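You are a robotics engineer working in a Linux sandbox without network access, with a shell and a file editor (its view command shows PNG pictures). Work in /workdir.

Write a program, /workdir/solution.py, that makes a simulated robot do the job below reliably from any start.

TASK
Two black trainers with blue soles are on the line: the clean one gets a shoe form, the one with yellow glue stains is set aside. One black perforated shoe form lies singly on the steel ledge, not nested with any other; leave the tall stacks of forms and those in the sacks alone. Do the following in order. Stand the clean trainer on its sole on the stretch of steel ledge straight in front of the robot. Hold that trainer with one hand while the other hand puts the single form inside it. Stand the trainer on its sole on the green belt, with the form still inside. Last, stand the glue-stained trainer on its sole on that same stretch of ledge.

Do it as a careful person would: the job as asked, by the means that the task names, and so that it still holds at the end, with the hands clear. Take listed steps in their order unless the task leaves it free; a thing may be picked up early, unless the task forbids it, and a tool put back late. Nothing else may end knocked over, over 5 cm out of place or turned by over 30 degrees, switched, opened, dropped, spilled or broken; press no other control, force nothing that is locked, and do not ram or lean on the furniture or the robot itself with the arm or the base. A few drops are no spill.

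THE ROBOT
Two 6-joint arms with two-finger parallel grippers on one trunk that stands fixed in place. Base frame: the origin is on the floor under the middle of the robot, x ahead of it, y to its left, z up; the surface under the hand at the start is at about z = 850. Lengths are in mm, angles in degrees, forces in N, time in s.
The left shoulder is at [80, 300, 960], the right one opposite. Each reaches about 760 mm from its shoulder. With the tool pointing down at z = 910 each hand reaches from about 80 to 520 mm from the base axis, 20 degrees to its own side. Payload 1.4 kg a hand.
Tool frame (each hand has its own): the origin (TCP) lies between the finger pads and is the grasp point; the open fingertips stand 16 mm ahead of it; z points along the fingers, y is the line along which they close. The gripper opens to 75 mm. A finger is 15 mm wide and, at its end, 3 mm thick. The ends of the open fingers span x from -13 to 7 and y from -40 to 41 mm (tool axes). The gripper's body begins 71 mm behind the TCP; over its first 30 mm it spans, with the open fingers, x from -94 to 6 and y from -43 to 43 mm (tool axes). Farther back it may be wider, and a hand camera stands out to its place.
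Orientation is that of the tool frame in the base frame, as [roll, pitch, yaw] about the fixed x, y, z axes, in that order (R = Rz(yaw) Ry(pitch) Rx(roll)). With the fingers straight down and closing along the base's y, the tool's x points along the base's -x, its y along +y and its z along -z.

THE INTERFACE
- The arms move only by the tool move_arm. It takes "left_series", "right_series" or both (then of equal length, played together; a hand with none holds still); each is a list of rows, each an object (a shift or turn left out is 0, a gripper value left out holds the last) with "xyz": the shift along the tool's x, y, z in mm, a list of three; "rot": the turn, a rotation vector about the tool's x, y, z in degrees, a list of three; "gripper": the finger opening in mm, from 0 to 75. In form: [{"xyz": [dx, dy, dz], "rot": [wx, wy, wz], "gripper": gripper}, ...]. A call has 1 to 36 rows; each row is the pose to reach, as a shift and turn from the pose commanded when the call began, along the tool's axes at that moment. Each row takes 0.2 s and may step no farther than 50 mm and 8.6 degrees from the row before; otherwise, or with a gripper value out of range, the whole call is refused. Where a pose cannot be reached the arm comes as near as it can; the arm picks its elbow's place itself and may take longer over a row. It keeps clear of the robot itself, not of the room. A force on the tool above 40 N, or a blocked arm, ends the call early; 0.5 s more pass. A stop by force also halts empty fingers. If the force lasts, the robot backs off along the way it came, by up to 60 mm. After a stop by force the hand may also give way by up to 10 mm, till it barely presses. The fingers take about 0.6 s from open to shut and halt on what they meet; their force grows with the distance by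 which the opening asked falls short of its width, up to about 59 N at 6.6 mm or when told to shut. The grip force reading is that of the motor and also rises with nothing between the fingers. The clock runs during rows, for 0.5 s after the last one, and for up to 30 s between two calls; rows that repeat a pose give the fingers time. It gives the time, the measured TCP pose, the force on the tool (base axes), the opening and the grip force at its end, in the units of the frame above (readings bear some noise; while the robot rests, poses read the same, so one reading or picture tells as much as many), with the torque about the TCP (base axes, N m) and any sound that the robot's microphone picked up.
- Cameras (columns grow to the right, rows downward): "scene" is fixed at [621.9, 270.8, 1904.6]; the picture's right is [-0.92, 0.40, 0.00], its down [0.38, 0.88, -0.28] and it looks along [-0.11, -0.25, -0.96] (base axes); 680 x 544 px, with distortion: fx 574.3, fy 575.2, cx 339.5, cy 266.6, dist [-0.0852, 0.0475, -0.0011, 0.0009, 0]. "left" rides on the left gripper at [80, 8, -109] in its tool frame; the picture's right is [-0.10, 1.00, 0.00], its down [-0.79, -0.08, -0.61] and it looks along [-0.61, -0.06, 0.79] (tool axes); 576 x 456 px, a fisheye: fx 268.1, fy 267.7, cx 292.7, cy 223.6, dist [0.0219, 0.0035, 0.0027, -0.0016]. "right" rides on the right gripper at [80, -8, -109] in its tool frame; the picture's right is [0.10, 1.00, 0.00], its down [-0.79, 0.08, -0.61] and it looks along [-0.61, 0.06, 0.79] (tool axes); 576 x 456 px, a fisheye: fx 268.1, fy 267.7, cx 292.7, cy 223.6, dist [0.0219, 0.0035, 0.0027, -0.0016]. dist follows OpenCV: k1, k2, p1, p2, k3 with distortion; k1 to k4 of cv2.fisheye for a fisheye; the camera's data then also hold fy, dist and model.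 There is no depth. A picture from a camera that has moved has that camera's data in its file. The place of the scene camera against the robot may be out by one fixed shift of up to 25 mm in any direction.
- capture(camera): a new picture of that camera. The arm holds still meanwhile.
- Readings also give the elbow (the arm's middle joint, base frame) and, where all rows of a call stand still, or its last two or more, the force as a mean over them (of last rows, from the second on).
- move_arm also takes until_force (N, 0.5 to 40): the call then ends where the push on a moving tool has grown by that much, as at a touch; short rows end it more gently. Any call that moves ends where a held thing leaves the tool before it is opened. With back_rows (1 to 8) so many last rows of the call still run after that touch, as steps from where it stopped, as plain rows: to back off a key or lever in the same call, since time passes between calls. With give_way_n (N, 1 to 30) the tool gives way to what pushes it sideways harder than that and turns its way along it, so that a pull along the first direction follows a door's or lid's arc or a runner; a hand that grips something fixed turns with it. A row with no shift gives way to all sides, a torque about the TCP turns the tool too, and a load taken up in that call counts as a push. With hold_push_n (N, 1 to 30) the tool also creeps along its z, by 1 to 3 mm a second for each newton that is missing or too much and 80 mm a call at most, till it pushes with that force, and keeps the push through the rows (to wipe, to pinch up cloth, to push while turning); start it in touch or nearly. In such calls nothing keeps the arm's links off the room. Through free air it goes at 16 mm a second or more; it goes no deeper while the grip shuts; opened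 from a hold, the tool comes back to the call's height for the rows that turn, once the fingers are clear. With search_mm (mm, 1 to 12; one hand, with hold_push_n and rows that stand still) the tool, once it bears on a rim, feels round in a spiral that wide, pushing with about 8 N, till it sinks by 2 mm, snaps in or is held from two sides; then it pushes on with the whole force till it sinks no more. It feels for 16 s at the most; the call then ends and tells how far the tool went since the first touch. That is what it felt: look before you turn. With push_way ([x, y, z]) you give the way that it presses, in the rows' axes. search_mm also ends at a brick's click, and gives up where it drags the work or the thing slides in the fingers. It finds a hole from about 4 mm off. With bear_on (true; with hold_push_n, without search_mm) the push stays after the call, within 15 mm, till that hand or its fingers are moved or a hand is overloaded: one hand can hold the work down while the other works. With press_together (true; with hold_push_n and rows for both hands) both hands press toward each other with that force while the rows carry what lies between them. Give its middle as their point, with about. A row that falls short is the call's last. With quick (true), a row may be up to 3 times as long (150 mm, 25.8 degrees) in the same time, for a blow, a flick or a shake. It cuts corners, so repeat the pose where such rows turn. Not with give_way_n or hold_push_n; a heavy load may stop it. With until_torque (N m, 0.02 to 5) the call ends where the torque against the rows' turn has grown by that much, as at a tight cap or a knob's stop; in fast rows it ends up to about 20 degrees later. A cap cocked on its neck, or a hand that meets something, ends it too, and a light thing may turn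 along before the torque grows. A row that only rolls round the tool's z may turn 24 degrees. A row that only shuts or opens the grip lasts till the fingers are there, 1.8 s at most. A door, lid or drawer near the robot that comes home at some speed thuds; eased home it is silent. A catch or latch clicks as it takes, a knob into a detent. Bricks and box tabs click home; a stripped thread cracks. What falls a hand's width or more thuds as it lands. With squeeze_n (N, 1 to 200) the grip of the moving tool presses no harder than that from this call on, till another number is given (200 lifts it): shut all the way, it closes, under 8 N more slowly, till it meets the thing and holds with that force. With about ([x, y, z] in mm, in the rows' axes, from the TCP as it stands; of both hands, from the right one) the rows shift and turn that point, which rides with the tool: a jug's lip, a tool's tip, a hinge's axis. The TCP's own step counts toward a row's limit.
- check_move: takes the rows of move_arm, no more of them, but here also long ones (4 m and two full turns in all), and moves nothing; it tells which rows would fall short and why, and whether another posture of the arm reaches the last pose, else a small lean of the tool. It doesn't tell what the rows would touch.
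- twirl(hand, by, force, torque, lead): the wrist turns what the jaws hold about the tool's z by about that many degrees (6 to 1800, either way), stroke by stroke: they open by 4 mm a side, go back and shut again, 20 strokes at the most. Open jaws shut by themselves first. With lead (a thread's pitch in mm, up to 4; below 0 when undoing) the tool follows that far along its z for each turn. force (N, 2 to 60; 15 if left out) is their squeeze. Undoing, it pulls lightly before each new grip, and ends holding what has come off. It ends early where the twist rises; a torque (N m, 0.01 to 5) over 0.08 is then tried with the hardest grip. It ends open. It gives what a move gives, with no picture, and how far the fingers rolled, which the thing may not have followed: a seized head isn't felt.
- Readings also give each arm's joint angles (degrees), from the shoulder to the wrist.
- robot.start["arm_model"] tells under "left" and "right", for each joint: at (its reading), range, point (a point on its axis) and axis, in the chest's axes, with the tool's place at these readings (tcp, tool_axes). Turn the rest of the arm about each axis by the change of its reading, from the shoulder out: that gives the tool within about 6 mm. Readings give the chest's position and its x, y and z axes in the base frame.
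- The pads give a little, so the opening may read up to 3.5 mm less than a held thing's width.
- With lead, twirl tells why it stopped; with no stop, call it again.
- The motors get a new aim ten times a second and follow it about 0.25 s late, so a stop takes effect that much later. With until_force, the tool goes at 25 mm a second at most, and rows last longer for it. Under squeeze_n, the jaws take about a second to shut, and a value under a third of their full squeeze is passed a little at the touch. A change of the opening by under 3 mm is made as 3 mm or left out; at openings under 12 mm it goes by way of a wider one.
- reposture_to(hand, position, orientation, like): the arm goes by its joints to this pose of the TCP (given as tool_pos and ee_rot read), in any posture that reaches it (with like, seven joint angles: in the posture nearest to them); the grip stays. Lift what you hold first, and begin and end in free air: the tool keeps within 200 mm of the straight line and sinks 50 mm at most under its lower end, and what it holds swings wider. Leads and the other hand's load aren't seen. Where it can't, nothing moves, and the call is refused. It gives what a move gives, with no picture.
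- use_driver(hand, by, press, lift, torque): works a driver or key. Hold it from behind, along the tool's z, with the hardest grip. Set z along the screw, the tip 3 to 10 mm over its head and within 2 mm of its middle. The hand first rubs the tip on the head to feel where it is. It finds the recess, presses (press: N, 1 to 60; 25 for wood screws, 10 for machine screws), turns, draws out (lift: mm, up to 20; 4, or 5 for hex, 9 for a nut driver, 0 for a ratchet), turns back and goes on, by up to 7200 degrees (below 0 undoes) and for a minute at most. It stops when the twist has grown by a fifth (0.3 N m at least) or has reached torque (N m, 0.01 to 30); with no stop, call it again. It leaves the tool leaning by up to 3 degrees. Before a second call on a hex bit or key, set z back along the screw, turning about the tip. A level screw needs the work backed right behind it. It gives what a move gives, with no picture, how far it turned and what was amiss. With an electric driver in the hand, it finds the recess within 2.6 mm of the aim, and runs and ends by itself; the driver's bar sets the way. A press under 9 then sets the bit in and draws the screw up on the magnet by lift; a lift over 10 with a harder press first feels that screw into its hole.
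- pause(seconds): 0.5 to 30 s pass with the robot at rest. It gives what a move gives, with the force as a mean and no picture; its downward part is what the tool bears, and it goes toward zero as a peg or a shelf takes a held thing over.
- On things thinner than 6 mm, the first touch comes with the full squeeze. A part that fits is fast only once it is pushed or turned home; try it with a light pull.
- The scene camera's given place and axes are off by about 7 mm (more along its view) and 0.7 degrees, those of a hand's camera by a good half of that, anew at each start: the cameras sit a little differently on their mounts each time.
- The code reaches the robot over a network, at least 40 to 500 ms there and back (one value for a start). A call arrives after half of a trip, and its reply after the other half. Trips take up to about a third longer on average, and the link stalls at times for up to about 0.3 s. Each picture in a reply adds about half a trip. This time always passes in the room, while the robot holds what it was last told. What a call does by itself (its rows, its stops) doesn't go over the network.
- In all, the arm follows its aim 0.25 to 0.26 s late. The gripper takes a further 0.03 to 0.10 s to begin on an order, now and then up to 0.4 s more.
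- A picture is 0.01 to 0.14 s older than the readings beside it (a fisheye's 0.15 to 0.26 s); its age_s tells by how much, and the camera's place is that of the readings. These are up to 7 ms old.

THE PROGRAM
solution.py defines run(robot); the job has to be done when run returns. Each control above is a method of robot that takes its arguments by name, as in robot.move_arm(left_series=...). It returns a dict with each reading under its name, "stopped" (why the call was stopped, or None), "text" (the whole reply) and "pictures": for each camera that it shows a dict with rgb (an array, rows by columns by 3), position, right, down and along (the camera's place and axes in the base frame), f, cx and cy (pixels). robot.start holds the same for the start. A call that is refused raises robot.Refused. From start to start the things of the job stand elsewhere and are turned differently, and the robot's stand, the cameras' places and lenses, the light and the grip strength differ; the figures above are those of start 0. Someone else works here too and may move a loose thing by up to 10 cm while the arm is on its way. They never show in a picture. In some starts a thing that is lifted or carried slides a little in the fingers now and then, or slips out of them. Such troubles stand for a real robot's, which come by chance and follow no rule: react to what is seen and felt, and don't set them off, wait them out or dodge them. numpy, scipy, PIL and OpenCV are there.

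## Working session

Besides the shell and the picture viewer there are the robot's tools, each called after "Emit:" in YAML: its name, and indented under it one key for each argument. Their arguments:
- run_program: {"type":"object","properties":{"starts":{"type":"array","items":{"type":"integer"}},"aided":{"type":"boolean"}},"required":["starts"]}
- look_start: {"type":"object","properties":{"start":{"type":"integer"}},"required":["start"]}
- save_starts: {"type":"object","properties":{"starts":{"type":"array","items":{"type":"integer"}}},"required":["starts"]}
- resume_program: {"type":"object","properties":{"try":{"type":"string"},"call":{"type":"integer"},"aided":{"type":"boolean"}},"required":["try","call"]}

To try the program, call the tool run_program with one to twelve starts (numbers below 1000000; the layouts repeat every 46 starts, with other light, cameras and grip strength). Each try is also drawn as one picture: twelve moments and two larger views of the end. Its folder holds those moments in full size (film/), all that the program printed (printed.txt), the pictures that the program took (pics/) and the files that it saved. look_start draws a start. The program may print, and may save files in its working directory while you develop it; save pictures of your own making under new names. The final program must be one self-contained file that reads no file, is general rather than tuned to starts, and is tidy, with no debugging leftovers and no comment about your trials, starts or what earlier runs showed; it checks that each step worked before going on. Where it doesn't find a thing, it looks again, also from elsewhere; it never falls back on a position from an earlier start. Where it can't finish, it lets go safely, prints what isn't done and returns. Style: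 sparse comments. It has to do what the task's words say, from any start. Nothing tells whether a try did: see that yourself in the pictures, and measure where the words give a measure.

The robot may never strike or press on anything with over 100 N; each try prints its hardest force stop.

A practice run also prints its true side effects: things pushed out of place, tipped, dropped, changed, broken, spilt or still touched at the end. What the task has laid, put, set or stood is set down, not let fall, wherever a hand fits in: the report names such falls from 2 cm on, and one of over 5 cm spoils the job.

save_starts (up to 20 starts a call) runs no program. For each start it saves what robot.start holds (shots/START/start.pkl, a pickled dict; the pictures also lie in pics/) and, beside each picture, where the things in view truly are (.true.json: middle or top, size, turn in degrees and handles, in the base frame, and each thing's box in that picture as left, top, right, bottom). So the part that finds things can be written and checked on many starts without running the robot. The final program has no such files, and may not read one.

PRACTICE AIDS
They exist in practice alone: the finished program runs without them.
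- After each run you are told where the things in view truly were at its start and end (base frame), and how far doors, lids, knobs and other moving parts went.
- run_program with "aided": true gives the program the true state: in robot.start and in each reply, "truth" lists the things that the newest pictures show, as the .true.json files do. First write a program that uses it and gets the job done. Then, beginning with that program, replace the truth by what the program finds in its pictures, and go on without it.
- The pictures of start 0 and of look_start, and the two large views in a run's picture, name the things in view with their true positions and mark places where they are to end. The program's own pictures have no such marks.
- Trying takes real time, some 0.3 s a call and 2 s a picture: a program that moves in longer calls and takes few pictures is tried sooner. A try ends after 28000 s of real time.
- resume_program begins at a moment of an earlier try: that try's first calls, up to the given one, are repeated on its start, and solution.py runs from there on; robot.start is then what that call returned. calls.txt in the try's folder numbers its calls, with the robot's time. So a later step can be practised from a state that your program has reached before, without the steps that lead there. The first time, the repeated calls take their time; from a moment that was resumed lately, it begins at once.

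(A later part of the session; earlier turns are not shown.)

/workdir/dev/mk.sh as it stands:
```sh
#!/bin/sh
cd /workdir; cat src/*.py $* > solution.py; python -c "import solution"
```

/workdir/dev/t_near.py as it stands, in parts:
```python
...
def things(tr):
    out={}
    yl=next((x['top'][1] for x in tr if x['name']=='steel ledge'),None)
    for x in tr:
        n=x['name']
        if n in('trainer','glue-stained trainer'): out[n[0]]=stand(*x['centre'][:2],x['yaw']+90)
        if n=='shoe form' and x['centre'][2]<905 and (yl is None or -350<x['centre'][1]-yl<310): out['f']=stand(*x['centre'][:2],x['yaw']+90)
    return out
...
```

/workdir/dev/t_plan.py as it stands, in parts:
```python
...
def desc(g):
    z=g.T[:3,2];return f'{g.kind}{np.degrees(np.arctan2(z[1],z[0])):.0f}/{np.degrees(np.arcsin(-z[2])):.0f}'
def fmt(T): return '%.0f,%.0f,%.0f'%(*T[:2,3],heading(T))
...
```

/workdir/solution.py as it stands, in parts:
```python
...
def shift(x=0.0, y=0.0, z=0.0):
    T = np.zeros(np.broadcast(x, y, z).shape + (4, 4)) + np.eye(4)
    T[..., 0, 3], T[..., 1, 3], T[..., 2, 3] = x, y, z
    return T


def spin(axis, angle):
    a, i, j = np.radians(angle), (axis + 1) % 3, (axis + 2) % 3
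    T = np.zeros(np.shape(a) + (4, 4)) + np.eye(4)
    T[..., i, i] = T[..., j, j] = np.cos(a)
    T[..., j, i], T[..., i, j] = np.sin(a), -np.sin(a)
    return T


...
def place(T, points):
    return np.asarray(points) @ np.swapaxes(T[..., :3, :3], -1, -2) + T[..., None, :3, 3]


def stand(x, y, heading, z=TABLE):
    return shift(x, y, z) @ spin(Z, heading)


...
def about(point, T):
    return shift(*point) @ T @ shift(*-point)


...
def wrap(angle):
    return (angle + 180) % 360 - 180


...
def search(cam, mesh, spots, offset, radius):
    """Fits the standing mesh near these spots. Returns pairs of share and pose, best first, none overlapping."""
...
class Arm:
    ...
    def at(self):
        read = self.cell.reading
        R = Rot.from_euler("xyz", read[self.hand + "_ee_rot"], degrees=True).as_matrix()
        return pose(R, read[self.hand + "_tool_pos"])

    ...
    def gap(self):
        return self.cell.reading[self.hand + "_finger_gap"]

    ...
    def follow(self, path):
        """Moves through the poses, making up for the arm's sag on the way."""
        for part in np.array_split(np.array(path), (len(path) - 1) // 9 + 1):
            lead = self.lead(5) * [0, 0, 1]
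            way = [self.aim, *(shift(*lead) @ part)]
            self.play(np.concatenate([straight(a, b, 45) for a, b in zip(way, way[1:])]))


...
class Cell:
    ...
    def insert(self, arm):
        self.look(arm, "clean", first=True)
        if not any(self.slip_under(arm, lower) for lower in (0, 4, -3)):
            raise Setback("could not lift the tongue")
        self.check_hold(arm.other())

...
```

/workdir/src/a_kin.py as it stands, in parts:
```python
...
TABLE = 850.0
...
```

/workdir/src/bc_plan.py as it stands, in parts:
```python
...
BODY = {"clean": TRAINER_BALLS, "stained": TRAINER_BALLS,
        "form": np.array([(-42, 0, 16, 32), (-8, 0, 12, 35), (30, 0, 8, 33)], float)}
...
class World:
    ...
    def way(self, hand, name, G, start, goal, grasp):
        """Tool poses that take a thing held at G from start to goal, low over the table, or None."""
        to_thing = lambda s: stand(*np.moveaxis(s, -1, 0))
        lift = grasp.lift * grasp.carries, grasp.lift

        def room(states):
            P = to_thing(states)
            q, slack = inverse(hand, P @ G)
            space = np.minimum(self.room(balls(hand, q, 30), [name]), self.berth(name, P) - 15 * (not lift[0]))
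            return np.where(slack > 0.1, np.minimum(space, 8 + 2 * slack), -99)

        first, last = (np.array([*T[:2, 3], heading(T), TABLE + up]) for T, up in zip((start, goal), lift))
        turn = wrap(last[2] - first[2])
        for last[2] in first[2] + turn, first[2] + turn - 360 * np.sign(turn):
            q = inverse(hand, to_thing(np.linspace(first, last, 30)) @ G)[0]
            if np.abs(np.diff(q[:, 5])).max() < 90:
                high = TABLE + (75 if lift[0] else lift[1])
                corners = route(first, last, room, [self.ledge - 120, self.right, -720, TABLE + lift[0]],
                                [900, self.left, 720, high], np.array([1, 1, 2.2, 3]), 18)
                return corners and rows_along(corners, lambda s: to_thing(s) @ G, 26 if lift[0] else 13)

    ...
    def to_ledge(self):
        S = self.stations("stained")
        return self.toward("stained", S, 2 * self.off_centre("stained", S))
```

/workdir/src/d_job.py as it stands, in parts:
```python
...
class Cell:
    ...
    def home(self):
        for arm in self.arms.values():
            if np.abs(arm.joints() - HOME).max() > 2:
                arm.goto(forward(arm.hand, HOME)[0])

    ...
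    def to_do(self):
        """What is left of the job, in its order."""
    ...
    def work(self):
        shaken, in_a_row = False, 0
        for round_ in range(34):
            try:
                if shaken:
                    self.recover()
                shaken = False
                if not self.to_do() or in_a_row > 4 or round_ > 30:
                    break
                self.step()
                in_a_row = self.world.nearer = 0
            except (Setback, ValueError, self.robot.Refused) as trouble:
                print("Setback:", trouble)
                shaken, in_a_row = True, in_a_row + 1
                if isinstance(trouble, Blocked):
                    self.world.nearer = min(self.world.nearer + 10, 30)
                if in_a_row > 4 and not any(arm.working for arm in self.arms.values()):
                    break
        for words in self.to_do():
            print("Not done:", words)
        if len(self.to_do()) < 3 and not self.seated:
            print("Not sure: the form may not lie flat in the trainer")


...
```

View /workdir/view/a.png

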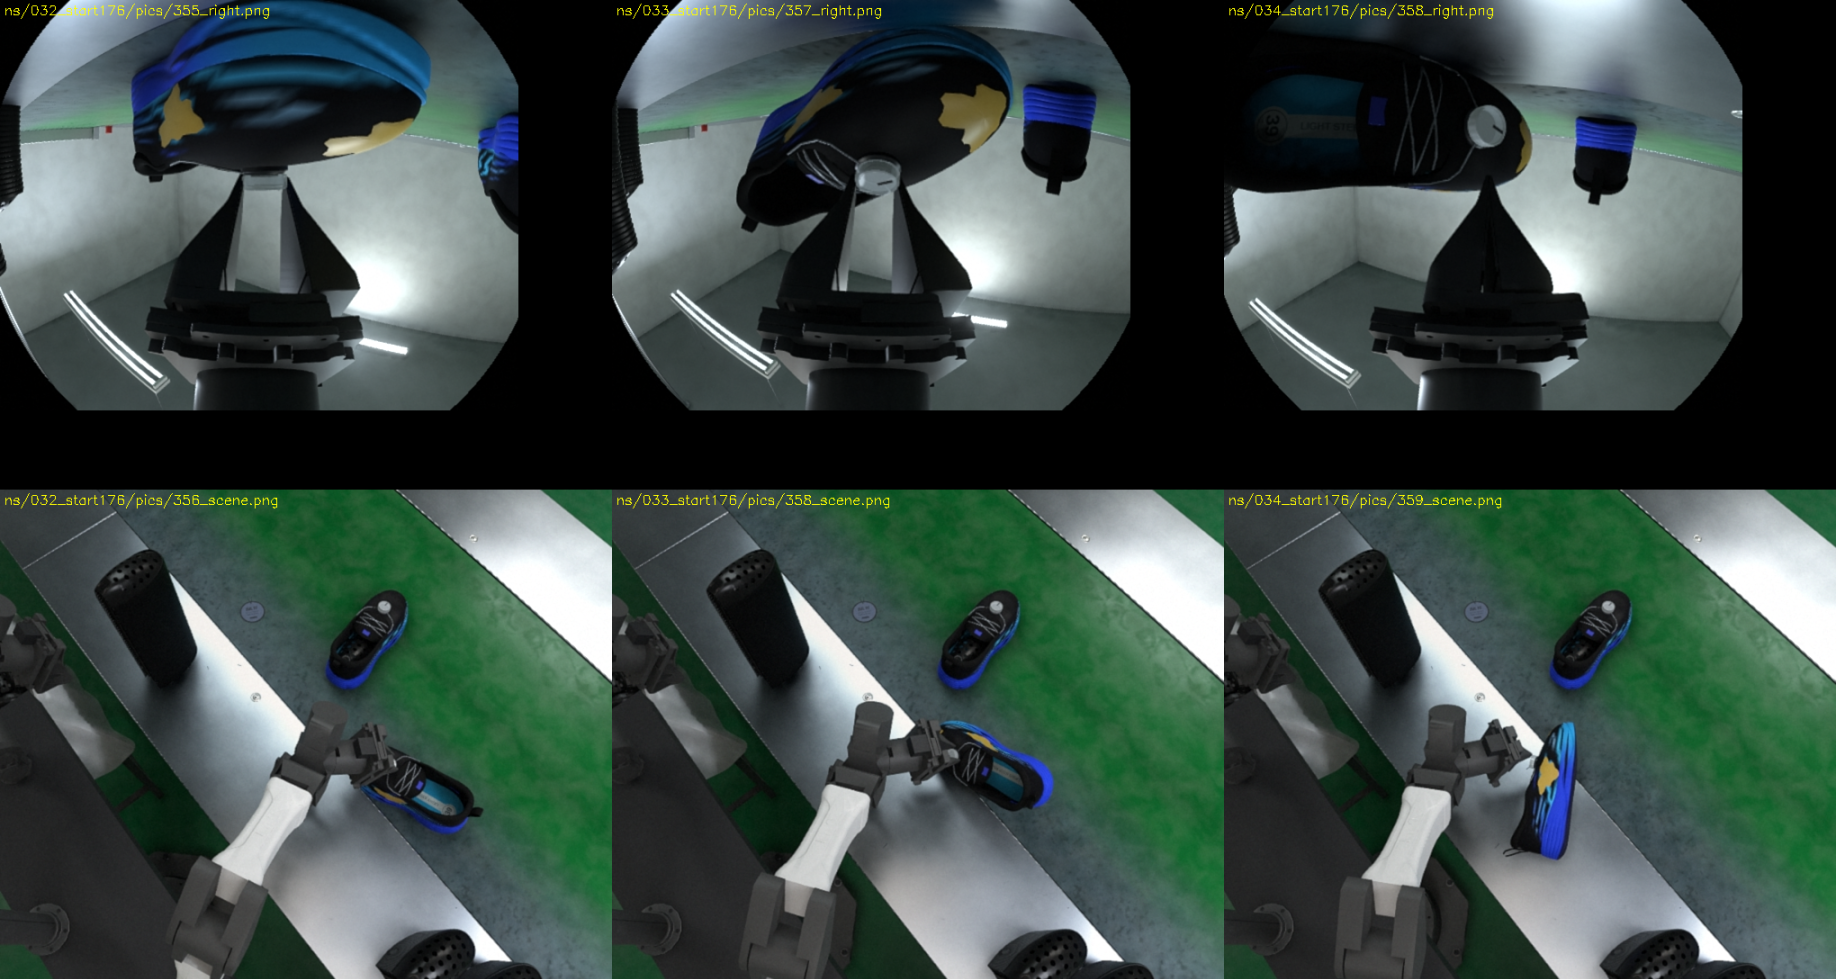

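```bash
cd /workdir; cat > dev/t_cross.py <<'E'
import re,glob,sys,numpy as np
sys.path.insert(0,'/workdir')
from solution import *
for f in sorted(glob.glob('runs/02[2-7]_*/log.txt')):
    L=open(f).read().splitlines(); world={}; ledge=None
    for i,l in enumerate(L):
        m=re.search(r'survey ledge (\S+)',l)
        if m: ledge=float(m[1])
        if '  world ' in l:
            world={k:tuple(map(float,v.split(','))) for k,v in re.findall(r'(\w+) (-?\d+,-?\d+,-?\d+)',l)}
        m=re.search(r'MOVE (\w+) (\w+) (dial|tab)(\S+) (\S+)',l)
        if m and ledge:
            a=np.array(world[m[1]]); b=np.array(list(map(float,m[5].split(',')))); b[2]=a[2]+wrap(b[2]-a[2])
            S=np.linspace(a,b,40); P=stand(*S.T)
            x=place(P,np.array([(u,0,0) for u in (-70,0,65)],float))[...,0]-42
            if x[0].min()>ledge+120 and x[-1].min()<ledge+125:
                k=np.argmax(x.min(1)<ledge+125)
                end=next((j for j in range(i+1,len(L)) if '  world ' in L[j]),i)
                got=re.search(m[1]+r' (-?\d+,-?\d+,-?\d+)',L[end])
                print(f[5:-8],m[1][0],m[3]+m[4],a,b,'h@',round(wrap(S[k,2])),'depth',round(ledge+125-x[-1].min()),'got',got and got[1],'SLIP'*any('left the tool' in s for s in L[i:end]))
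E
timeout 100 python dev/t_cross.py; cat dev/t_mc.py
```

```text
022_start11 c dial-120/11 [819. 147. 139.] [556. 135. 165.] h@ 155 depth 110 got 566,170,-156 
022_start11 s tab-15/22 [ 774. -145.   53.] [436. -15.  75.] h@ 62 depth 185 got 471,-22,59 
022_start13 c dial-110/25 [699. 137. 124.] [440. 195. 135.] h@ 127 depth 213 got 439,195,135 
022_start17 c tab0/10 [751. 166.  29.] [581. 100.  30.] h@ 29 depth 88 got 577,93,29 
022_start17 s dial-100/16 [ 762. -154.  102.] [461.  10. 120.] h@ 110 depth 180 got 475,20,144 
022_start2 c dial110/11 [ 821.  119. -119.] [ 518.  -45. -120.] h@ -120 depth 120 got 530,-37,-119 
022_start2 s dial-140/25 [ 723. -186.  131.] [438. -15. 120.] h@ 128 depth 200 got 449,-8,135 
022_start25 c tab78/4 [762.  27. -60.] [ 433. -160.  -90.] h@ -67 depth 227 got 432,-160,-90 
022_start25 c tab0/22 [ 738. -194.  -11.] [553. -70. -15.] h@ -11 depth 175 got 738,-194,-11 
022_start37 c dial180/25 [ 806.  248. -180.] [ 562.  150. -180.] h@ -180 depth 112 got 561,151,-178 
022_start37 s tab78/4 [796. -96. -69.] [462.  60. -75.] h@ -72 depth 165 got 797,-94,-68 
022_start37 s tab78/4 [797. -94. -68.] [462.  60. -75.] h@ -72 depth 165 got 798,-94,-68 
022_start37 s tab90/4 [798. -94. -68.] [462.  60. -75.] h@ -72 depth 165 got 798,-93,-68 
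022_start37 s tab78/4 [798. -93. -68.] [462.  60. -75.] h@ -72 depth 165 got 798,-94,-68 
022_start37 s tab90/4 [798. -94. -68.] [462.  60. -75.] h@ -72 depth 165 got 798,-93,-68 
022_start37 s tab78/4 [798. -93. -68.] [462.  60. -75.] h@ -72 depth 165 got 798,-94,-68 
022_start37 s tab90/4 [798. -94. -68.] [462.  60. -75.] h@ -72 depth 165 got None 
022_start39 c tab-78/4 [767.  93.  81.] [437. -45. 135.] h@ 106 depth 213 got 550,18,124 
022_start43 c tab15/10 [758. 119. -11.] [ 383. -160.  -90.] h@ -31 depth 227 got 384,-160,-90 
022_start7 c tab90/4 [738.  81. -34.] [ 380. -185.  -90.] h@ -48 depth 227 got 422,-159,-78 
022_start7 s dial-110/16 [ 782. -249.  102.] [ 580. -185.  135.] h@ 125 depth 73 got 573,-199,135 
023_start0 c dial170/16 [ 804.  187. -159.] [ 517.   15. -165.] h@ -162 depth 150 got 514,17,-147 
023_start0 s dial100/11 [ 815. -118. -100.] [477.  15. -90.] h@ -94 depth 127 got 557,13,-94 
023_start13 c dial-170/25 [698. 137. 124.] [520.  15. 195.] h@ 140 depth 150 got 525,32,-148 
023_start13 s dial180/25 [ 728. -204.  157.] [440.  15. 240.] h@ 174 depth 200 got 450,9,-131 
023_start22 c dial150/16 [ 754.  181. -129.] [ 483.  -15. -150.] h@ -137 depth 183 got 497,-17,-155 
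023_start22 s dial110/16 [ 788.  -99. -107.] [ 463.   15. -105.] h@ -106 depth 164 got 471,15,-106 
023_start25 c dial80/11 [729.  46. -60.] [553. -70. -60.] h@ -60 depth 142 got 631,-52,-81 
023_start25 s tab0/22 [ 836. -218.   -4.] [ 713. -220.    0.] h@ -1 depth 17 got 711,-227,-1 
023_start26 c dial160/16 [ 729.   77. -120.] [ 482.   20. -120.] h@ -120 depth 160 got 494,14,-128 
023_start26 s dial90/16 [ 771. -247.  -93.] [482. -40. -90.] h@ -91 depth 127 got 484,-39,-95 
023_start33 c tab0/10 [770.  83.  63.] [654.  60.  15.] h@ 40 depth 75 got 770,83,63 
023_start33 c tab-15/22 [770.  83.  63.] [654.  60.  15.] h@ 40 depth 75 got 770,83,63 
023_start33 c tab0/10 [770.  83.  63.] [654.  60.  15.] h@ 40 depth 75 got 770,83,63 
023_start33 c tab-15/10 [761.  86.  70.] [674.  90.  15.] h@ 40 depth 55 got 680,69,3 
023_start37 c dial180/25 [806. 248. 180.] [553. 120. 195.] h@ -172 depth 110 got 552,121,-162 
023_start39 c tab-15/10 [736.  80.  72.] [657.  75.  15.] h@ 22 depth 15 got 678,49,2 
023_start39 s dial180/16 [ 807. -165.  172.] [437. -15. 240.] h@ -162 depth 200 got 445,-25,-116 
023_start4 c dial-150/25 [764. 135. 119.] [482.  15. 180.] h@ 142 depth 192 got 494,13,178 
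023_start4 s tab0/10 [ 733. -145.  -64.] [622. -15. -45.] h@ -50 depth 36 got 616,-9,-46 
023_start43 c tab15/10 [758. 119. -11.] [662. 110.   0.] h@ -2 depth 17 got 655,139,12 
023_start9 c dial-150/11 [792. -39. 161.] [ 537. -135.  195.] h@ 178 depth 130 got 792,-39,161 
023_start9 c dial-140/16 [792. -39. 161.] [ 537. -105.  195.] h@ 178 depth 130 got 525,-88,-130 
024_start28 s tab0/22 [ 811. -130.   13.] [ 697. -155.   15.] h@ 15 depth 23 got 692,-153,15 
024_start33 c tab0/10 [762.  82.  63.] [658.  60.  15.] h@ 37 depth 63 got 765,84,66 
024_start33 c tab-15/10 [742.  64.  77.] [678.  90.  15.] h@ 40 depth 43 got 746,72,79 
024_start33 c tab0/10 [758.  88.  64.] [678.  90.  15.] h@ 34 depth 43 got 675,109,14 
024_start33 s dial100/16 [ 741. -244. -114.] [ 478.    0. -105.] h@ -112 depth 192 got 476,10,-108 
024_start37 c dial180/25 [ 798.  248. -180.] [ 546.  120. -165.] h@ -172 depth 118 got 549,129,-160 
024_start37 s tab15/22 [721. -39. -70.] [646.  30. -45.] h@ -46 depth 4 got 649,50,-31 
024_start49 c dial-140/16 [758.  24. 127.] [455.  45. 165.] h@ 143 depth 198 got 456,59,-174 
024_start49 s dial-170/16 [ 786. -260.  147.] [ 575. -165.  150.] h@ 149 depth 71 got 574,-167,154 
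024_start54 c tab0/22 [729. 108.  27.] [627.  70.  15.] h@ 20 depth 43 got 625,67,13 
024_start54 s dial-130/16 [ 710. -229.   94.] [ 567. -170.  150.] h@ 123 depth 91 got 568,-166,163 
024_start60 c dial150/11 [ 833.  291. -133.] [ 547.  425. -165.] h@ -153 depth 118 got 544,417,-165 
024_start60 s tab0/22 [689.   6.  -1.] [647.  35. -15.] h@ -7 depth 23 got 643,35,-16 
024_start65 c dial140/16 [ 693.  132. -115.] [ 456.  -25. -165.] h@ -129 depth 198 got 459,-16,-162 
024_start69 s dial130/25 [ 649. -136. -121.] [ 444.    0. -105.] h@ -119 depth 172 got 470,-5,-110 
024_start75 c dial180/25 [763. 122. 154.] [503.   0. 195.] h@ 171 depth 158 got 496,-1,-154 
024_start75 s dial90/16 [ 741. -150. -109.] [463.   0. -90.] h@ -100 depth 135 got 461,-0,-93 
024_start78 c tab0/22 [820. 186.  11.] [567. 105.  15.] h@ 13 depth 103 got 559,102,16 
024_start78 s dial-160/11 [791. -94. 151.] [507.  45. 165.] h@ 157 depth 158 got 513,42,175 
024_start82 c dial180/25 [722. 130. 151.] [469. -65. 195.] h@ 161 depth 198 got 473,-64,-163 
024_start82 s dial170/25 [ 696. -162. -153.] [ 429.   -5. -105.] h@ -146 depth 192 got 442,1,-106 
024_start9 c dial-150/16 [784. -38. 161.] [461.  45. 180.] h@ 169 depth 200 got 462,51,-167 
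024_start9 s dial180/16 [ 806. -299.  159.] [ 581. -195.  165.] h@ 163 depth 78 got 580,-200,164 
026_start106 c dial130/16 [ 828.  298. -133.] [ 558.   95. -150.] h@ -145 depth 91 got 554,103,-143 
026_start107 c dial80/11 [823. 240. -88.] [ 545.  105. -135.] h@ -121 depth 101 got 826,239,-84 
026_start107 s dial140/11 [ 805.  -96. -157.] [ 445.   75. -105.] h@ -133 depth 172 got 449,75,-110 
026_start15 c dial80/11 [821. 239. -88.] [ 523.  105. -135.] h@ -119 depth 121 got 822,237,-82 
026_start15 s dial140/11 [ 803.  -95. -157.] [ 443.   75. -105.] h@ -133 depth 172 got 443,75,-107 
026_start61 c dial80/11 [822. 238. -88.] [ 545.  100. -135.] h@ -121 depth 101 got 825,236,-83 
026_start61 s dial140/11 [ 803.  -97. -158.] [ 445.   70. -105.] h@ -134 depth 172 got 447,71,-107 
026_start79 c tab0/10 [762.  81.  63.] [637.  45.  15.] h@ 41 depth 83 got 638,41,8 
026_start79 s dial100/25 [ 741. -244. -114.] [ 477.  -15. -105.] h@ -112 depth 192 got 472,-8,-109 
026_start95 c dial-140/16 [757.  27. 127.] [463.  45. 165.] h@ 142 depth 198 got 457,74,-164 
026_start95 s dial-170/16 [ 785. -256.  147.] [ 563. -165.  150.] h@ 149 depth 91 got 559,-160,157 
027_start139 c tab0/22 [776. -26.  -2.] [610. -10.   0.] h@ -1 depth 65 got 610,-16,-0 
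027_start143 c dial180/16 [ 733.   79. -155.] [ 487.  -20. -150.] h@ -153 depth 171 got 483,-27,-153 
027_start143 s dial140/25 [ 689. -183. -120.] [ 447.  -50. -105.] h@ -116 depth 172 got 448,-49,-103 
027_start144 c dial-100/11 [711.  64. 126.] [485.  20. 180.] h@ 141 depth 180 got 477,20,-173 
027_start144 s tab0/10 [ 652. -269.  -67.] [ 645. -280.  -45.] h@ -48 depth 4 got 646,-281,-46 
027_start148 c dial170/16 [ 714.    8. -121.] [ 487.   20. -120.] h@ -121 depth 148 got 488,10,-130 
027_start150 c dial80/16 [724. 101. -76.] [ 464.  -20. -165.] h@ -113 depth 198 got 465,-13,-159 
027_start150 s dial120/25 [ 690. -194. -143.] [ 444.   10. -105.] h@ -136 depth 172 got 444,10,-112 
027_start154 c dial180/16 [807. 198. 175.] [521.  15. 195.] h@ -175 depth 138 got 513,23,-154 
027_start154 s dial130/16 [ 795.  -95. -127.] [ 441.   15. -105.] h@ -116 depth 172 got 445,11,-110 
027_start156 c dial-160/16 [805.  91. 140.] [465.  70. 180.] h@ 157 depth 200 got 457,106,-140 
027_start156 s dial110/16 [ 740. -173. -139.] [ 445.   10. -105.] h@ -127 depth 172 got 443,4,-108 
027_start162 c dial-150/16 [726. -31. 148.] [483.  10. 165.] h@ 153 depth 178 got 482,20,-176 
027_start162 s dial150/16 [ 807. -280. -154.] [463. -50. -90.] h@ -121 depth 135 got 471,-47,-97 
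027_start165 c dial110/16 [715. 132. -94.] [ 470.  -10. -165.] h@ -118 depth 198 got 467,-1,-163 
027_start169 c dial-150/16 [683. 122. 173.] [456.  50. 195.] h@ 176 depth 198 got 452,63,-142 
027_start169 s dial140/25 [ 771. -193. -130.] [ 436.  -40. -105.] h@ -118 depth 172 got 436,-45,-110 
027_start172 c tab0/22 [824. 200.  -3.] [564. 100.  30.] h@ 17 depth 96 got 563,101,29 
027_start172 s tab0/10 [ 786. -103.  -30.] [624. -20. -30.] h@ -30 depth 36 got 623,-12,-30 
027_start173 c tab0/22 [731.  16.  -3.] [546.   5.   0.] h@ -2 depth 125 got 548,-1,2 
027_start173 s dial-120/16 [ 758. -225.  105.] [ 566. -145.  150.] h@ 133 depth 91 got 575,-137,169 
exec(open("/workdir/dev/t_plan.py").read().split("\nif __name__")[0])
def run_one(s,seed,w=None):
    rng=np.random.default_rng(s*100+seed);w=w or world(s,rng.normal()*4);line=f'{s}.{seed}';n=0;shoved=rng.random()<0.6;moves=0
    def do(name,m):
        nonlocal line
        hand,g,goal=m;line+=f' {name[0].upper()}{hand[0]}:{desc(g)}>{fmt(goal)}'
        k=4 if g.carries else 8
        w.things[name]=shift(*rng.normal(size=2)*k)@goal@spin(Z,rng.normal()*k*0.6);w.update(w.things);w.tried[name]=[];w.nearer=0
    fails=0
    for i in range(16):
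        try:
            if 'form' in w.things:
                name,m=w.staging(1.5+0.7*max(moves-2,0))
                if name!='clean' and shoved:
                    shoved=False
                    for _ in range(50):
                        a=rng.random()*6.28;F=shift(*(rng.uniform(50,100)*np.array([np.cos(a),np.sin(a)])))@w.things['form']
                        if w.on_ledge('form',F)>0 and w.berth('form',F)>8: w.things['form']=F;line+=' SHOVE '+fmt(F);break
                    continue
                if name: do(name,m);moves+=1
                else: line+=f' FILL{m[0][0]}';del w.things['form']
            elif w.on_belt('clean',w.things['clean'])<3: do('clean',w.to_belt())
            elif w.on_ledge('stained',w.things['stained'])<0: do('stained',w.to_ledge())
            else: return 'ok',i,line
            fails=0
        except Blocked as e:
            line+=' BLOCKED';fails+=1;w.nearer=min(w.nearer+10,30)
            if fails>4: return 'FAIL',i,line+' '+str(e)
    return 'LOOP',i,line
if __name__=='__main__':
 for seed in eval(sys.argv[2]):
  for s in eval(sys.argv[1]):
    if s in STARTS: print(*run_one(s,seed),flush=True)
```

```bash
cd /workdir; cat > dev/p_176.py <<'E'
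def tr(robot, cam="right"):
    for x in robot.capture(camera=cam).get("truth") or []:
        if "glue" in x["name"] or "dial" in x["name"] and x["centre"][0] < 700:
            print("  ", *[x[k] for k in x if k in ("centre", "yaw", "tilt", "foot_top_z", "now")], end=";")
    print()
def run(robot):
    robot.start = robot.pause(seconds=0.5)
    cell = Cell(robot); arm = cell.arms["right"]; A = arm.at()
    for k in range(5):
        path = [shift(-9.3 * i, 9.3 * i, min(6 * i, 13)) @ about(A[:3, 3], spin(Z, 0.5 * i)) @ A for i in range(3 * k + 1, 3 * k + 4)]
        arm.follow(path)
        print(arm.at()[:3, 3].round(), arm.gap(), end=""); tr(robot)
E
dev/mk.sh dev/p_176.py
```

```text
(no output)
```

Emit:
resume_program:
  try: "028_start176"
  call: 312
  aided: true

```text
start 176: the program ran to its end; ended at 443 s after 11 calls; force stops 0; side effects: shoe is still touched; shoe dial is still touched; picture: runs/035_start176/film.png
truly, at the start (base frame, mm): trainer middle [656.0, 67.0, 903.0], turned 16.0 degrees; steel ledge top [430.0, -50.0, 850.0], turned -90.0 degrees; shoe form middle [463.0, -62.0, 869.0], turned 175.0 degrees; green belt top [840.0, 100.0, 848.0], turned -90.0 degrees; glue-stained trainer middle [670.0, -266.0, 903.0], turned 5.0 degrees; shoe form middle [436.0, 296.0, 884.0], turned -78.0 degrees; shoe form middle [436.0, 296.0, 892.0], turned -78.0 degrees; shoe form middle [436.0, 296.0, 877.0], turned -78.0 degrees; shoe form middle [436.0, 296.0, 899.0], turned -78.0 degrees; shoe form middle [436.0, 296.0, 869.0], turned -78.0 degrees; shoe form middle [436.0, 296.0, 906.0], turned -78.0 degrees; shoe form middle [436.0, 296.0, 914.0], turned -78.0 degrees; shoe form middle [436.0, 296.0, 921.0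], turned -78.0 degrees; shoe form middle [436.0, 296.0, 929.0], turned -78.0 degrees; shoe form middle [436.0, 296.0, 936.0], turned -78.0 degrees; shoe form middle [436.0, 296.0, 944.0], turned -78.0 degrees
truly, at the end (base frame, mm): trainer middle [779.0, 70.0, 903.0], turned -75.0 degrees; steel ledge top [430.0, -50.0, 850.0], turned -90.0 degrees; shoe form middle [740.0, 58.0, 889.0], turned -77.0 degrees; glue-stained trainer middle [494.0, -72.0, 923.0], turned 26.0 degrees; lacing dial middle [466.0, -28.0, 940.0], turned to 9.7 degrees (shut 0.0, open 180.0); shoe tongue middle [488.0, -69.0, 934.0], turned to -20.4 degrees (shut -62.0, open 60.0); shoe form middle [435.0, 296.0, 1040.0], turned -77.0 degrees; shoe form middle [435.0, 296.0, 1033.0], turned -77.0 degrees; shoe form middle [435.0, 296.0, 1047.0], turned -77.0 degrees; shoe form middle [435.0, 296.0, 1025.0], turned -77.0 degrees; shoe form middle [435.0, 296.0, 1055.0], turned -77.0 degrees; shoe form middle [435.0, 296.0, 1018.0], turned -77.0 degrees; shoe form middle [435.0, 296.0, 1062.0], turned -77.0 degrees; shoe form middle [435.0, 296.0, 1010.0], turned -77.0 degrees; shoe form middle [435.0, 296.0, 1070.0], turned -77.0 degrees; shoe form middle [435.0, 296.0, 1003.0], turned -77.0 degrees
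truly, parts that move: lacing dial turns from 0 (shut) to 180 (open) degrees: 0 at the start, 0 to 10.1 on the way, 9.7 at the end; shoe tongue turns from -62 (shut) to 60 (open) degrees: -21.4 at the start, -25.3 to 59 on the way, -20.4 at the end; lacing dial turns from 0 (shut) to 180 (open) degrees: 4.5 at the start, 4.5 to 4.5 on the way, 4.5 at the end; shoe tongue turns from -62 (shut) to 60 (open) degrees: -18.7 at the start, -18.7 to -18.7 on the way, -18.7 at the end; lacing dial turns from 0 (shut) to 180 (open) degrees: 0 at the start, 0 to 0 on the way, 0 at the end; shoe tongue turns from -62 (shut) to 60 (open) degrees: -21.4 at the start, -21.4 to -21.4 on the way, -21.4 at the end; shoe tongue turns from -62 (shut) to 60 (open) degrees: -18.7 at the start, -18.7 to -18.7 on the way, -18.7 at the end; shoe tongue turns from -62 (shut) to 60 (open) degrees: -18.7 at the start, -18.7 to -18.7 on the way, -18.7 at the end
[ 587. -140.  939.] 23.6   [606.0, -188.0, 918.0] 18.0 16 [840.0, 996.0];   [585.0, -141.0, 937.0] 9.5;
[ 556. -109.  942.] 23.6   [578.0, -155.0, 923.0] 22.0 19 [839.0, 1006.0];   [553.0, -109.0, 940.0] 9.6;
[527. -83. 943.] 23.6   [551.0, -127.0, 923.0] 23.0 19 [839.0, 1006.0];   [525.0, -82.0, 940.0] 9.6;
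[498. -56. 944.] 23.6   [523.0, -99.0, 923.0] 25.0 19 [839.0, 1006.0];   [496.0, -54.0, 940.0] 9.7;
[468. -30. 944.] 23.6   [494.0, -72.0, 923.0] 26.0 19 [839.0, 1007.0];   [466.0, -28.0, 940.0] 9.7;
```

```bash
cd /workdir; dev/mk.sh; sed -n '/^def route/,/^# ---/p' src/a_kin.py
```

```text
def route(start, goal, room, low, high, scale, margin):
    """Corners of a path from start to goal on which room(states) keeps the margin, or None."""
    ends = np.array([start, goal])
    at_ends = room(ends)

    def free(a, b):
        states = np.linspace(a, b, int(np.abs((b - a) * scale).max() / 14) + 2)
        away = np.linalg.norm((states[:, None] - ends) * scale, axis=-1)
        return (room(states) >= np.minimum(margin, (at_ends - 2 + 0.08 * away).min(1))).all()

    if free(start, goal):
        return [start, goal]
    rng = np.random.default_rng(0)
    trees = [([start], [None]), ([goal], [None])]

    def grow(tree, target, longest):
        nodes, parents = tree
        distance = np.linalg.norm((np.array(nodes) - target) * scale, axis=1)
        k = int(np.argmin(distance))
        new = nodes[k] + (target - nodes[k]) * min(1, longest / max(distance[k], 1e-6))
        if not free(nodes[k], new):
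            return False
        nodes.append(new)
        parents.append(k)
        return True

    def branch(tree):
        k, nodes = len(tree[0]) - 1, []
        while k is not None:
            nodes.append(tree[0][k])
            k = tree[1][k]
        return nodes

    for i in range(1500):
        near = start + (goal - start) * rng.random() + rng.normal(size=len(start)) * (40 + i / 3) / scale
        one, other = trees[i % 2], trees[1 - i % 2]
        if grow(one, np.clip(near, low, high), 90) and grow(other, one[0][-1], np.inf):
            path = branch(trees[0])[::-1] + branch(trees[1])[1:]
            break
    else:
        return None
    for _ in range(60):
        if len(path) > 2:
            i, j = np.sort(rng.choice(len(path) - 1, 2, replace=False))
            a, b = (path[k] + (path[k + 1] - path[k]) * rng.random() for k in (i, j))
            if j > i + 1 and free(path[i], path[j + 1]):
                path[i + 1:j + 1] = []
            elif free(a, b):
                path[i + 1:j + 1] = [a, b]
    corners = [0]
    while corners[-1] < len(path) - 1:
        k = corners[-1]
        corners.append(next((j for j in range(len(path) - 1, k + 1, -1) if free(path[k], path[j])), k + 1))
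    return [path[k] for k in corners]


def rows_along(corners, to_pose, step=30.0):
    """Tool poses along a path in short steps, slower at its corners."""
    path = []
    for a, b in zip(corners, corners[1:]):
        fine = to_pose(np.linspace(a, b, 21))
        distance, angle = apart(fine[:-1], fine[1:])
        n = int(20 * max(distance.max() / step, angle.max() / (step / 4.6))) + 1
        shares = np.r_[0.4, np.arange(n) + 1, n + 0.6, n + 1] / (n + 1)
        path += list(to_pose(a + np.outer(shares, b - a)))
    return path
```

```bash
cd /workdir; python - <<'E'
p='src/bc_plan.py'; s=open(p).read()
s=s.replace('''        to_thing = lambda s: stand(*np.moveaxis(s, -1, 0))
        lift = grasp.lift * grasp.carries, grasp.lift

''','''        lift = grasp.lift * grasp.carries, grasp.lift

        def to_thing(states):
            P = stand(*np.moveaxis(states, -1, 0))
            if grasp.kind == "dial":
                # The forefoot is lifted over the ledge's edge, on which the sole would catch.
                before = place(P, BODY[name][:, :3])[..., 0].min(-1) - self.ledge - 170
                P[..., 2, 3] = np.maximum(P[..., 2, 3], TABLE + np.interp(before, [35, 80], [13, 0]))
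            return P

''')
open(p,'w').write(s)
p='src/d_job.py'; s=open(p).read()
s=s.replace('''        for words in self.to_do():
            print("Not done:", words)
''','''        if self.world and not any(arm.working for arm in self.arms.values()):
            with suppress(Setback, self.robot.Refused):
                self.home()
        for words in self.to_do():
            print("Not done:", words)
''')
open(p,'w').write(s)
E
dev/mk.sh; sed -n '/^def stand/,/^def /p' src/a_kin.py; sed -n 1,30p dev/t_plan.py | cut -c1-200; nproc
```

```text
def stand(x, y, heading, z=TABLE):
    return shift(x, y, z) @ spin(Z, heading)


def tool(x, y, z, azimuth, pitch, roll=0.0):
exec(open('/workdir/dev/t_far.py').read().split("if __name__")[0])
import time
def world(s,bias=0):
    o,led=things(s);o['stained']=o.pop('glue');st=np.zeros(GRID.shape[:2],bool)
    for x,y,h in((6,346,12),(-3,-395,-10),(57,-507,10)): st|=distance_to([(-34,30,35,400)],stand(led[0]+x+bias,led[1]+y,h),grid_at(900))<0
    return World({k:shift(bias,0,TABLE-T[2,3])@T for k,T in o.items()},led[0]+bias,st.astype(np.uint8))
def desc(g):
    z=g.T[:3,2];return f'{g.kind}{np.degrees(np.arctan2(z[1],z[0])):.0f}/{np.degrees(np.arcsin(-z[2])):.0f}'
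def fmt(T): return '%.0f,%.0f,%.0f'%(*T[:2,3],heading(T))
if __name__=='__main__':
  for s in eval(sys.argv[1]):
    if s not in STARTS: continue
    w=world(s);line=f'{s:2d}';t=time.time();rng=np.random.default_rng(s)
    def do(name,m):
        global line
        hand,g,goal=m;line+=f' {name[0].upper()}{hand[0]}:{desc(g)}>{fmt(goal)}';w.things[name]=shift(*rng.normal(size=2)*5)@goal@spin(Z,rng.normal()*3)
    try:
        for i in range(8):
            name,m=w.staging(1.5+0.7*max(i-2,0))
            if not name: line+=f' FILL {m[0][0]} {desc(m[1])} {desc(m[2])}';break
            do(name,m)
        else: line+=' LOOP'
        del w.things['form']
        for i in range(4):
            if w.on_belt('clean',w.things['clean'])>5: break
            do('clean',w.to_belt())
        for i in range(4):
            if w.on_ledge('stained',w.things['stained'])>0: break
            do('stained',w.to_ledge())
    except Setback as e: line+=' FAIL '+str(e)
2
```

```bash
cd /workdir; cat > dev/t_lift.py <<'E'
exec(open("/workdir/dev/t_plan.py").read().split("\nif __name__")[0])
w=world(38); del w.things['form']; w.things['clean']=stand(779,70,15)
hand,g,goal=w.to_ledge(); print(hand,desc(g),fmt(goal))
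p=np.array(w.way(hand,'stained',g.T,w.things['stained'],goal,g)); print(np.round(p[:,:3,3]).astype(int).tolist())
E
timeout 100 python dev/t_lift.py; (timeout 420 python dev/t_mc.py "[0,2,7,11,13,15,17,38]" "[0]" | cut -c1-230) & (timeout 420 python dev/t_mc.py "[22,25,26,28,32,33,37,40,41]" "[0]" | cut -c1-230); wait
```

```text
right dial-130/25 442,-15,120
[[661, -213, 940], [656, -208, 942], [647, -199, 944], [638, -191, 947], [630, -182, 947], [621, -174, 947], [613, -165, 947], [604, -157, 947], [595, -148, 947], [587, -140, 947], [578, -131, 947], [570, -123, 947], [561, -114, 947], [553, -106, 947], [544, -97, 947], [535, -89, 947], [527, -81, 947], [518, -72, 947], [510, -64, 947], [501, -56, 947], [493, -47, 947], [484, -39, 947], [475, -30, 947], [467, -22, 947], [458, -14, 947], [450, -6, 947], [441, 3, 947], [433, 11, 947], [424, 19, 947], [419, 24, 947], [416, 28, 947]]
ok 10 22.0 SHOVE 412,101,50 Fl:form180/88>477,175,-105 Cl:dial-150/11>757,235,-165 Cl:dial170/25>497,-5,-150 Cr:wall180/53>457,-5,180 Cl:wall180/53>357,85,90 FILLl Cr:wall0/45>537,145,15 Cl:tab0/22>777,205,15 Sr:dial100/16>437,-5,
ok 10 25.0 SHOVE 417,-132,61 Fr:form0/88>514,-305,75 Cr:tab90/4>734,-5,-15 Cr:tab0/10>634,-5,0 Cl:wall0/45>414,-155,-90 FILLr Cl:wall0/45>594,-5,15 Cr:tab0/22>774,55,30 Sr:tab0/22>714,-215,0 Sr:wall0/45>474,-35,75
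ok 8 26.0 Fl:form180/47>479,-135,120 Fr:form180/78>479,-225,105 Cr:dial160/16>459,15,-135 Cr:wall180/53>359,-135,-90 FILLr Cl:wall0/45>639,45,15 Cr:tab0/10>779,75,15 Sr:dial90/16>479,-45,-90
ok 9 28.0 Fl:form0/65>429,-85,-45 Fr:form-0/85>529,-205,90 Cl:tab78/4>729,185,-30 Cl:wall0/45>409,-85,-90 FILLr Cl:wall0/45>649,65,15 Cr:tab0/10>789,125,30 Sr:tab0/22>689,-145,15 Sr:wall0/45>489,5,75
ok 8 32.0 SHOVE 411,359,-178 Cl:tab0/22>563,125,15 Cr:wall0/45>403,125,75 Cr:wall0/45>423,125,75 FILLl Cr:wall0/45>563,125,30 Cl:tab0/22>783,245,30 Sr:dial-170/11>443,125,-120
ok 8 33.0 Fl:form180/58>413,-85,105 Fr:form-0/85>533,-205,90 Cr:tab0/10>653,65,15 Cl:wall0/45>413,-85,-90 FILLr Cl:wall0/45>673,95,-15 Cl:tab0/22>773,65,-15 Sr:dial90/25>493,5,-105
ok 8 37.0 Fl:form180/85>476,275,-105 Cl:dial180/25>536,95,-150 Cl:wall180/53>356,185,90 FILLl Cr:wall0/45>456,185,15 Cl:wall0/45>736,305,15 Sl:tab15/10>656,35,-45 Sl:wall0/45>436,65,-75
ok 9 40.0 Fl:form180/72>380,-45,120 Fr:form-0/85>500,-225,90 Cl:dial-170/16>460,45,180 Cr:wall180/53>360,-135,-90 FILLr Cl:wall0/45>640,75,15 Cr:tab0/10>780,105,15 Sr:tab0/22>700,-135,15 Sr:wall0/45>440,-15,75
ok 7 41.0 Fr:form180/47>482,-255,105 Cl:dial-160/16>462,45,180 Cr:wall180/53>362,-165,-90 FILLr Cl:wall0/45>642,45,0 Cr:tab0/10>782,45,0 Sr:wall0/45>422,-15,75
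ok 8 0.0 SHOVE 411,-54,-33 Fl:form0/72>483,175,-105 Cl:dial170/16>503,-5,-165 Cl:wall180/53>363,85,90 FILLl Cr:wall0/45>543,145,15 Cl:tab0/22>783,205,15 Sr:dial100/11>463,-5,-90
ok 8 2.0 Fr:form0/80>483,-225,105 Cl:dial110/11>483,15,-135 Cr:wall180/53>363,-135,-90 FILLr Cl:wall0/45>643,75,15 Cr:tab0/10>783,105,15 Sr:dial-160/25>563,-135,150 Sr:wall180/53>423,-15,-105
ok 10 7.0 SHOVE 451,-9,29 Fr:form0/80>482,-275,105 Cr:tab78/4>682,55,0 Cr:tab0/22>602,25,0 Cl:wall0/45>362,-185,-90 FILLr Cl:wall0/45>582,-5,15 Cr:tab0/22>782,55,15 Sr:dial-110/16>582,-185,150 Sr:wall180/53>422,-35,-105
ok 11 11.0 SHOVE 438,9,-75 Fr:form180/58>480,-225,105 Fr:form180/78>480,-255,105 Cl:dial-120/11>680,135,165 Cr:dial-130/16>460,45,-165 Cr:wall180/53>360,-135,-90 FILLr Cl:wall0/45>640,75,15 Cr:tab0/10>780,105,15 Sr:tab-15/22>700,-
ok 8 13.0 SHOVE 493,-18,68 Fr:form0/65>480,-125,105 Cl:dial-140/25>560,145,165 Cl:wall180/53>460,25,-165 Cr:wall180/53>360,-35,-90 FILLr Cl:wall0/45>720,175,-30 Sr:dial180/25>420,-5,-120
ok 14 15.0 SHOVE 402,192,-149 Fl:form180/72>484,245,-120 Fl:form180/65>484,275,-105 Fl:form180/70>484,275,-105 Cl:tab90/4>784,215,-45 Cl:tab15/22>724,185,0 Cl:wall0/45>464,125,15 Cr:wall0/45>364,185,90 FILLl Cr:wall0/45>584,95,15 
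ok 8 17.0 Fl:form180/47>486,-125,105 Cr:tab0/10>666,145,15 Cl:wall0/45>366,-35,-90 FILLr Cl:wall0/45>686,145,15 Cl:tab0/22>786,175,15 Sr:dial-100/16>526,55,135 Sl:wall180/53>446,-5,105
ok 7 38.0 Fr:form180/65>484,-225,105 Cr:dial-90/16>464,45,180 Cr:wall180/53>364,-135,-90 FILLr Cl:wall0/45>644,45,15 Cr:tab0/10>784,75,15 Sr:dial-130/25>444,-15,120
```

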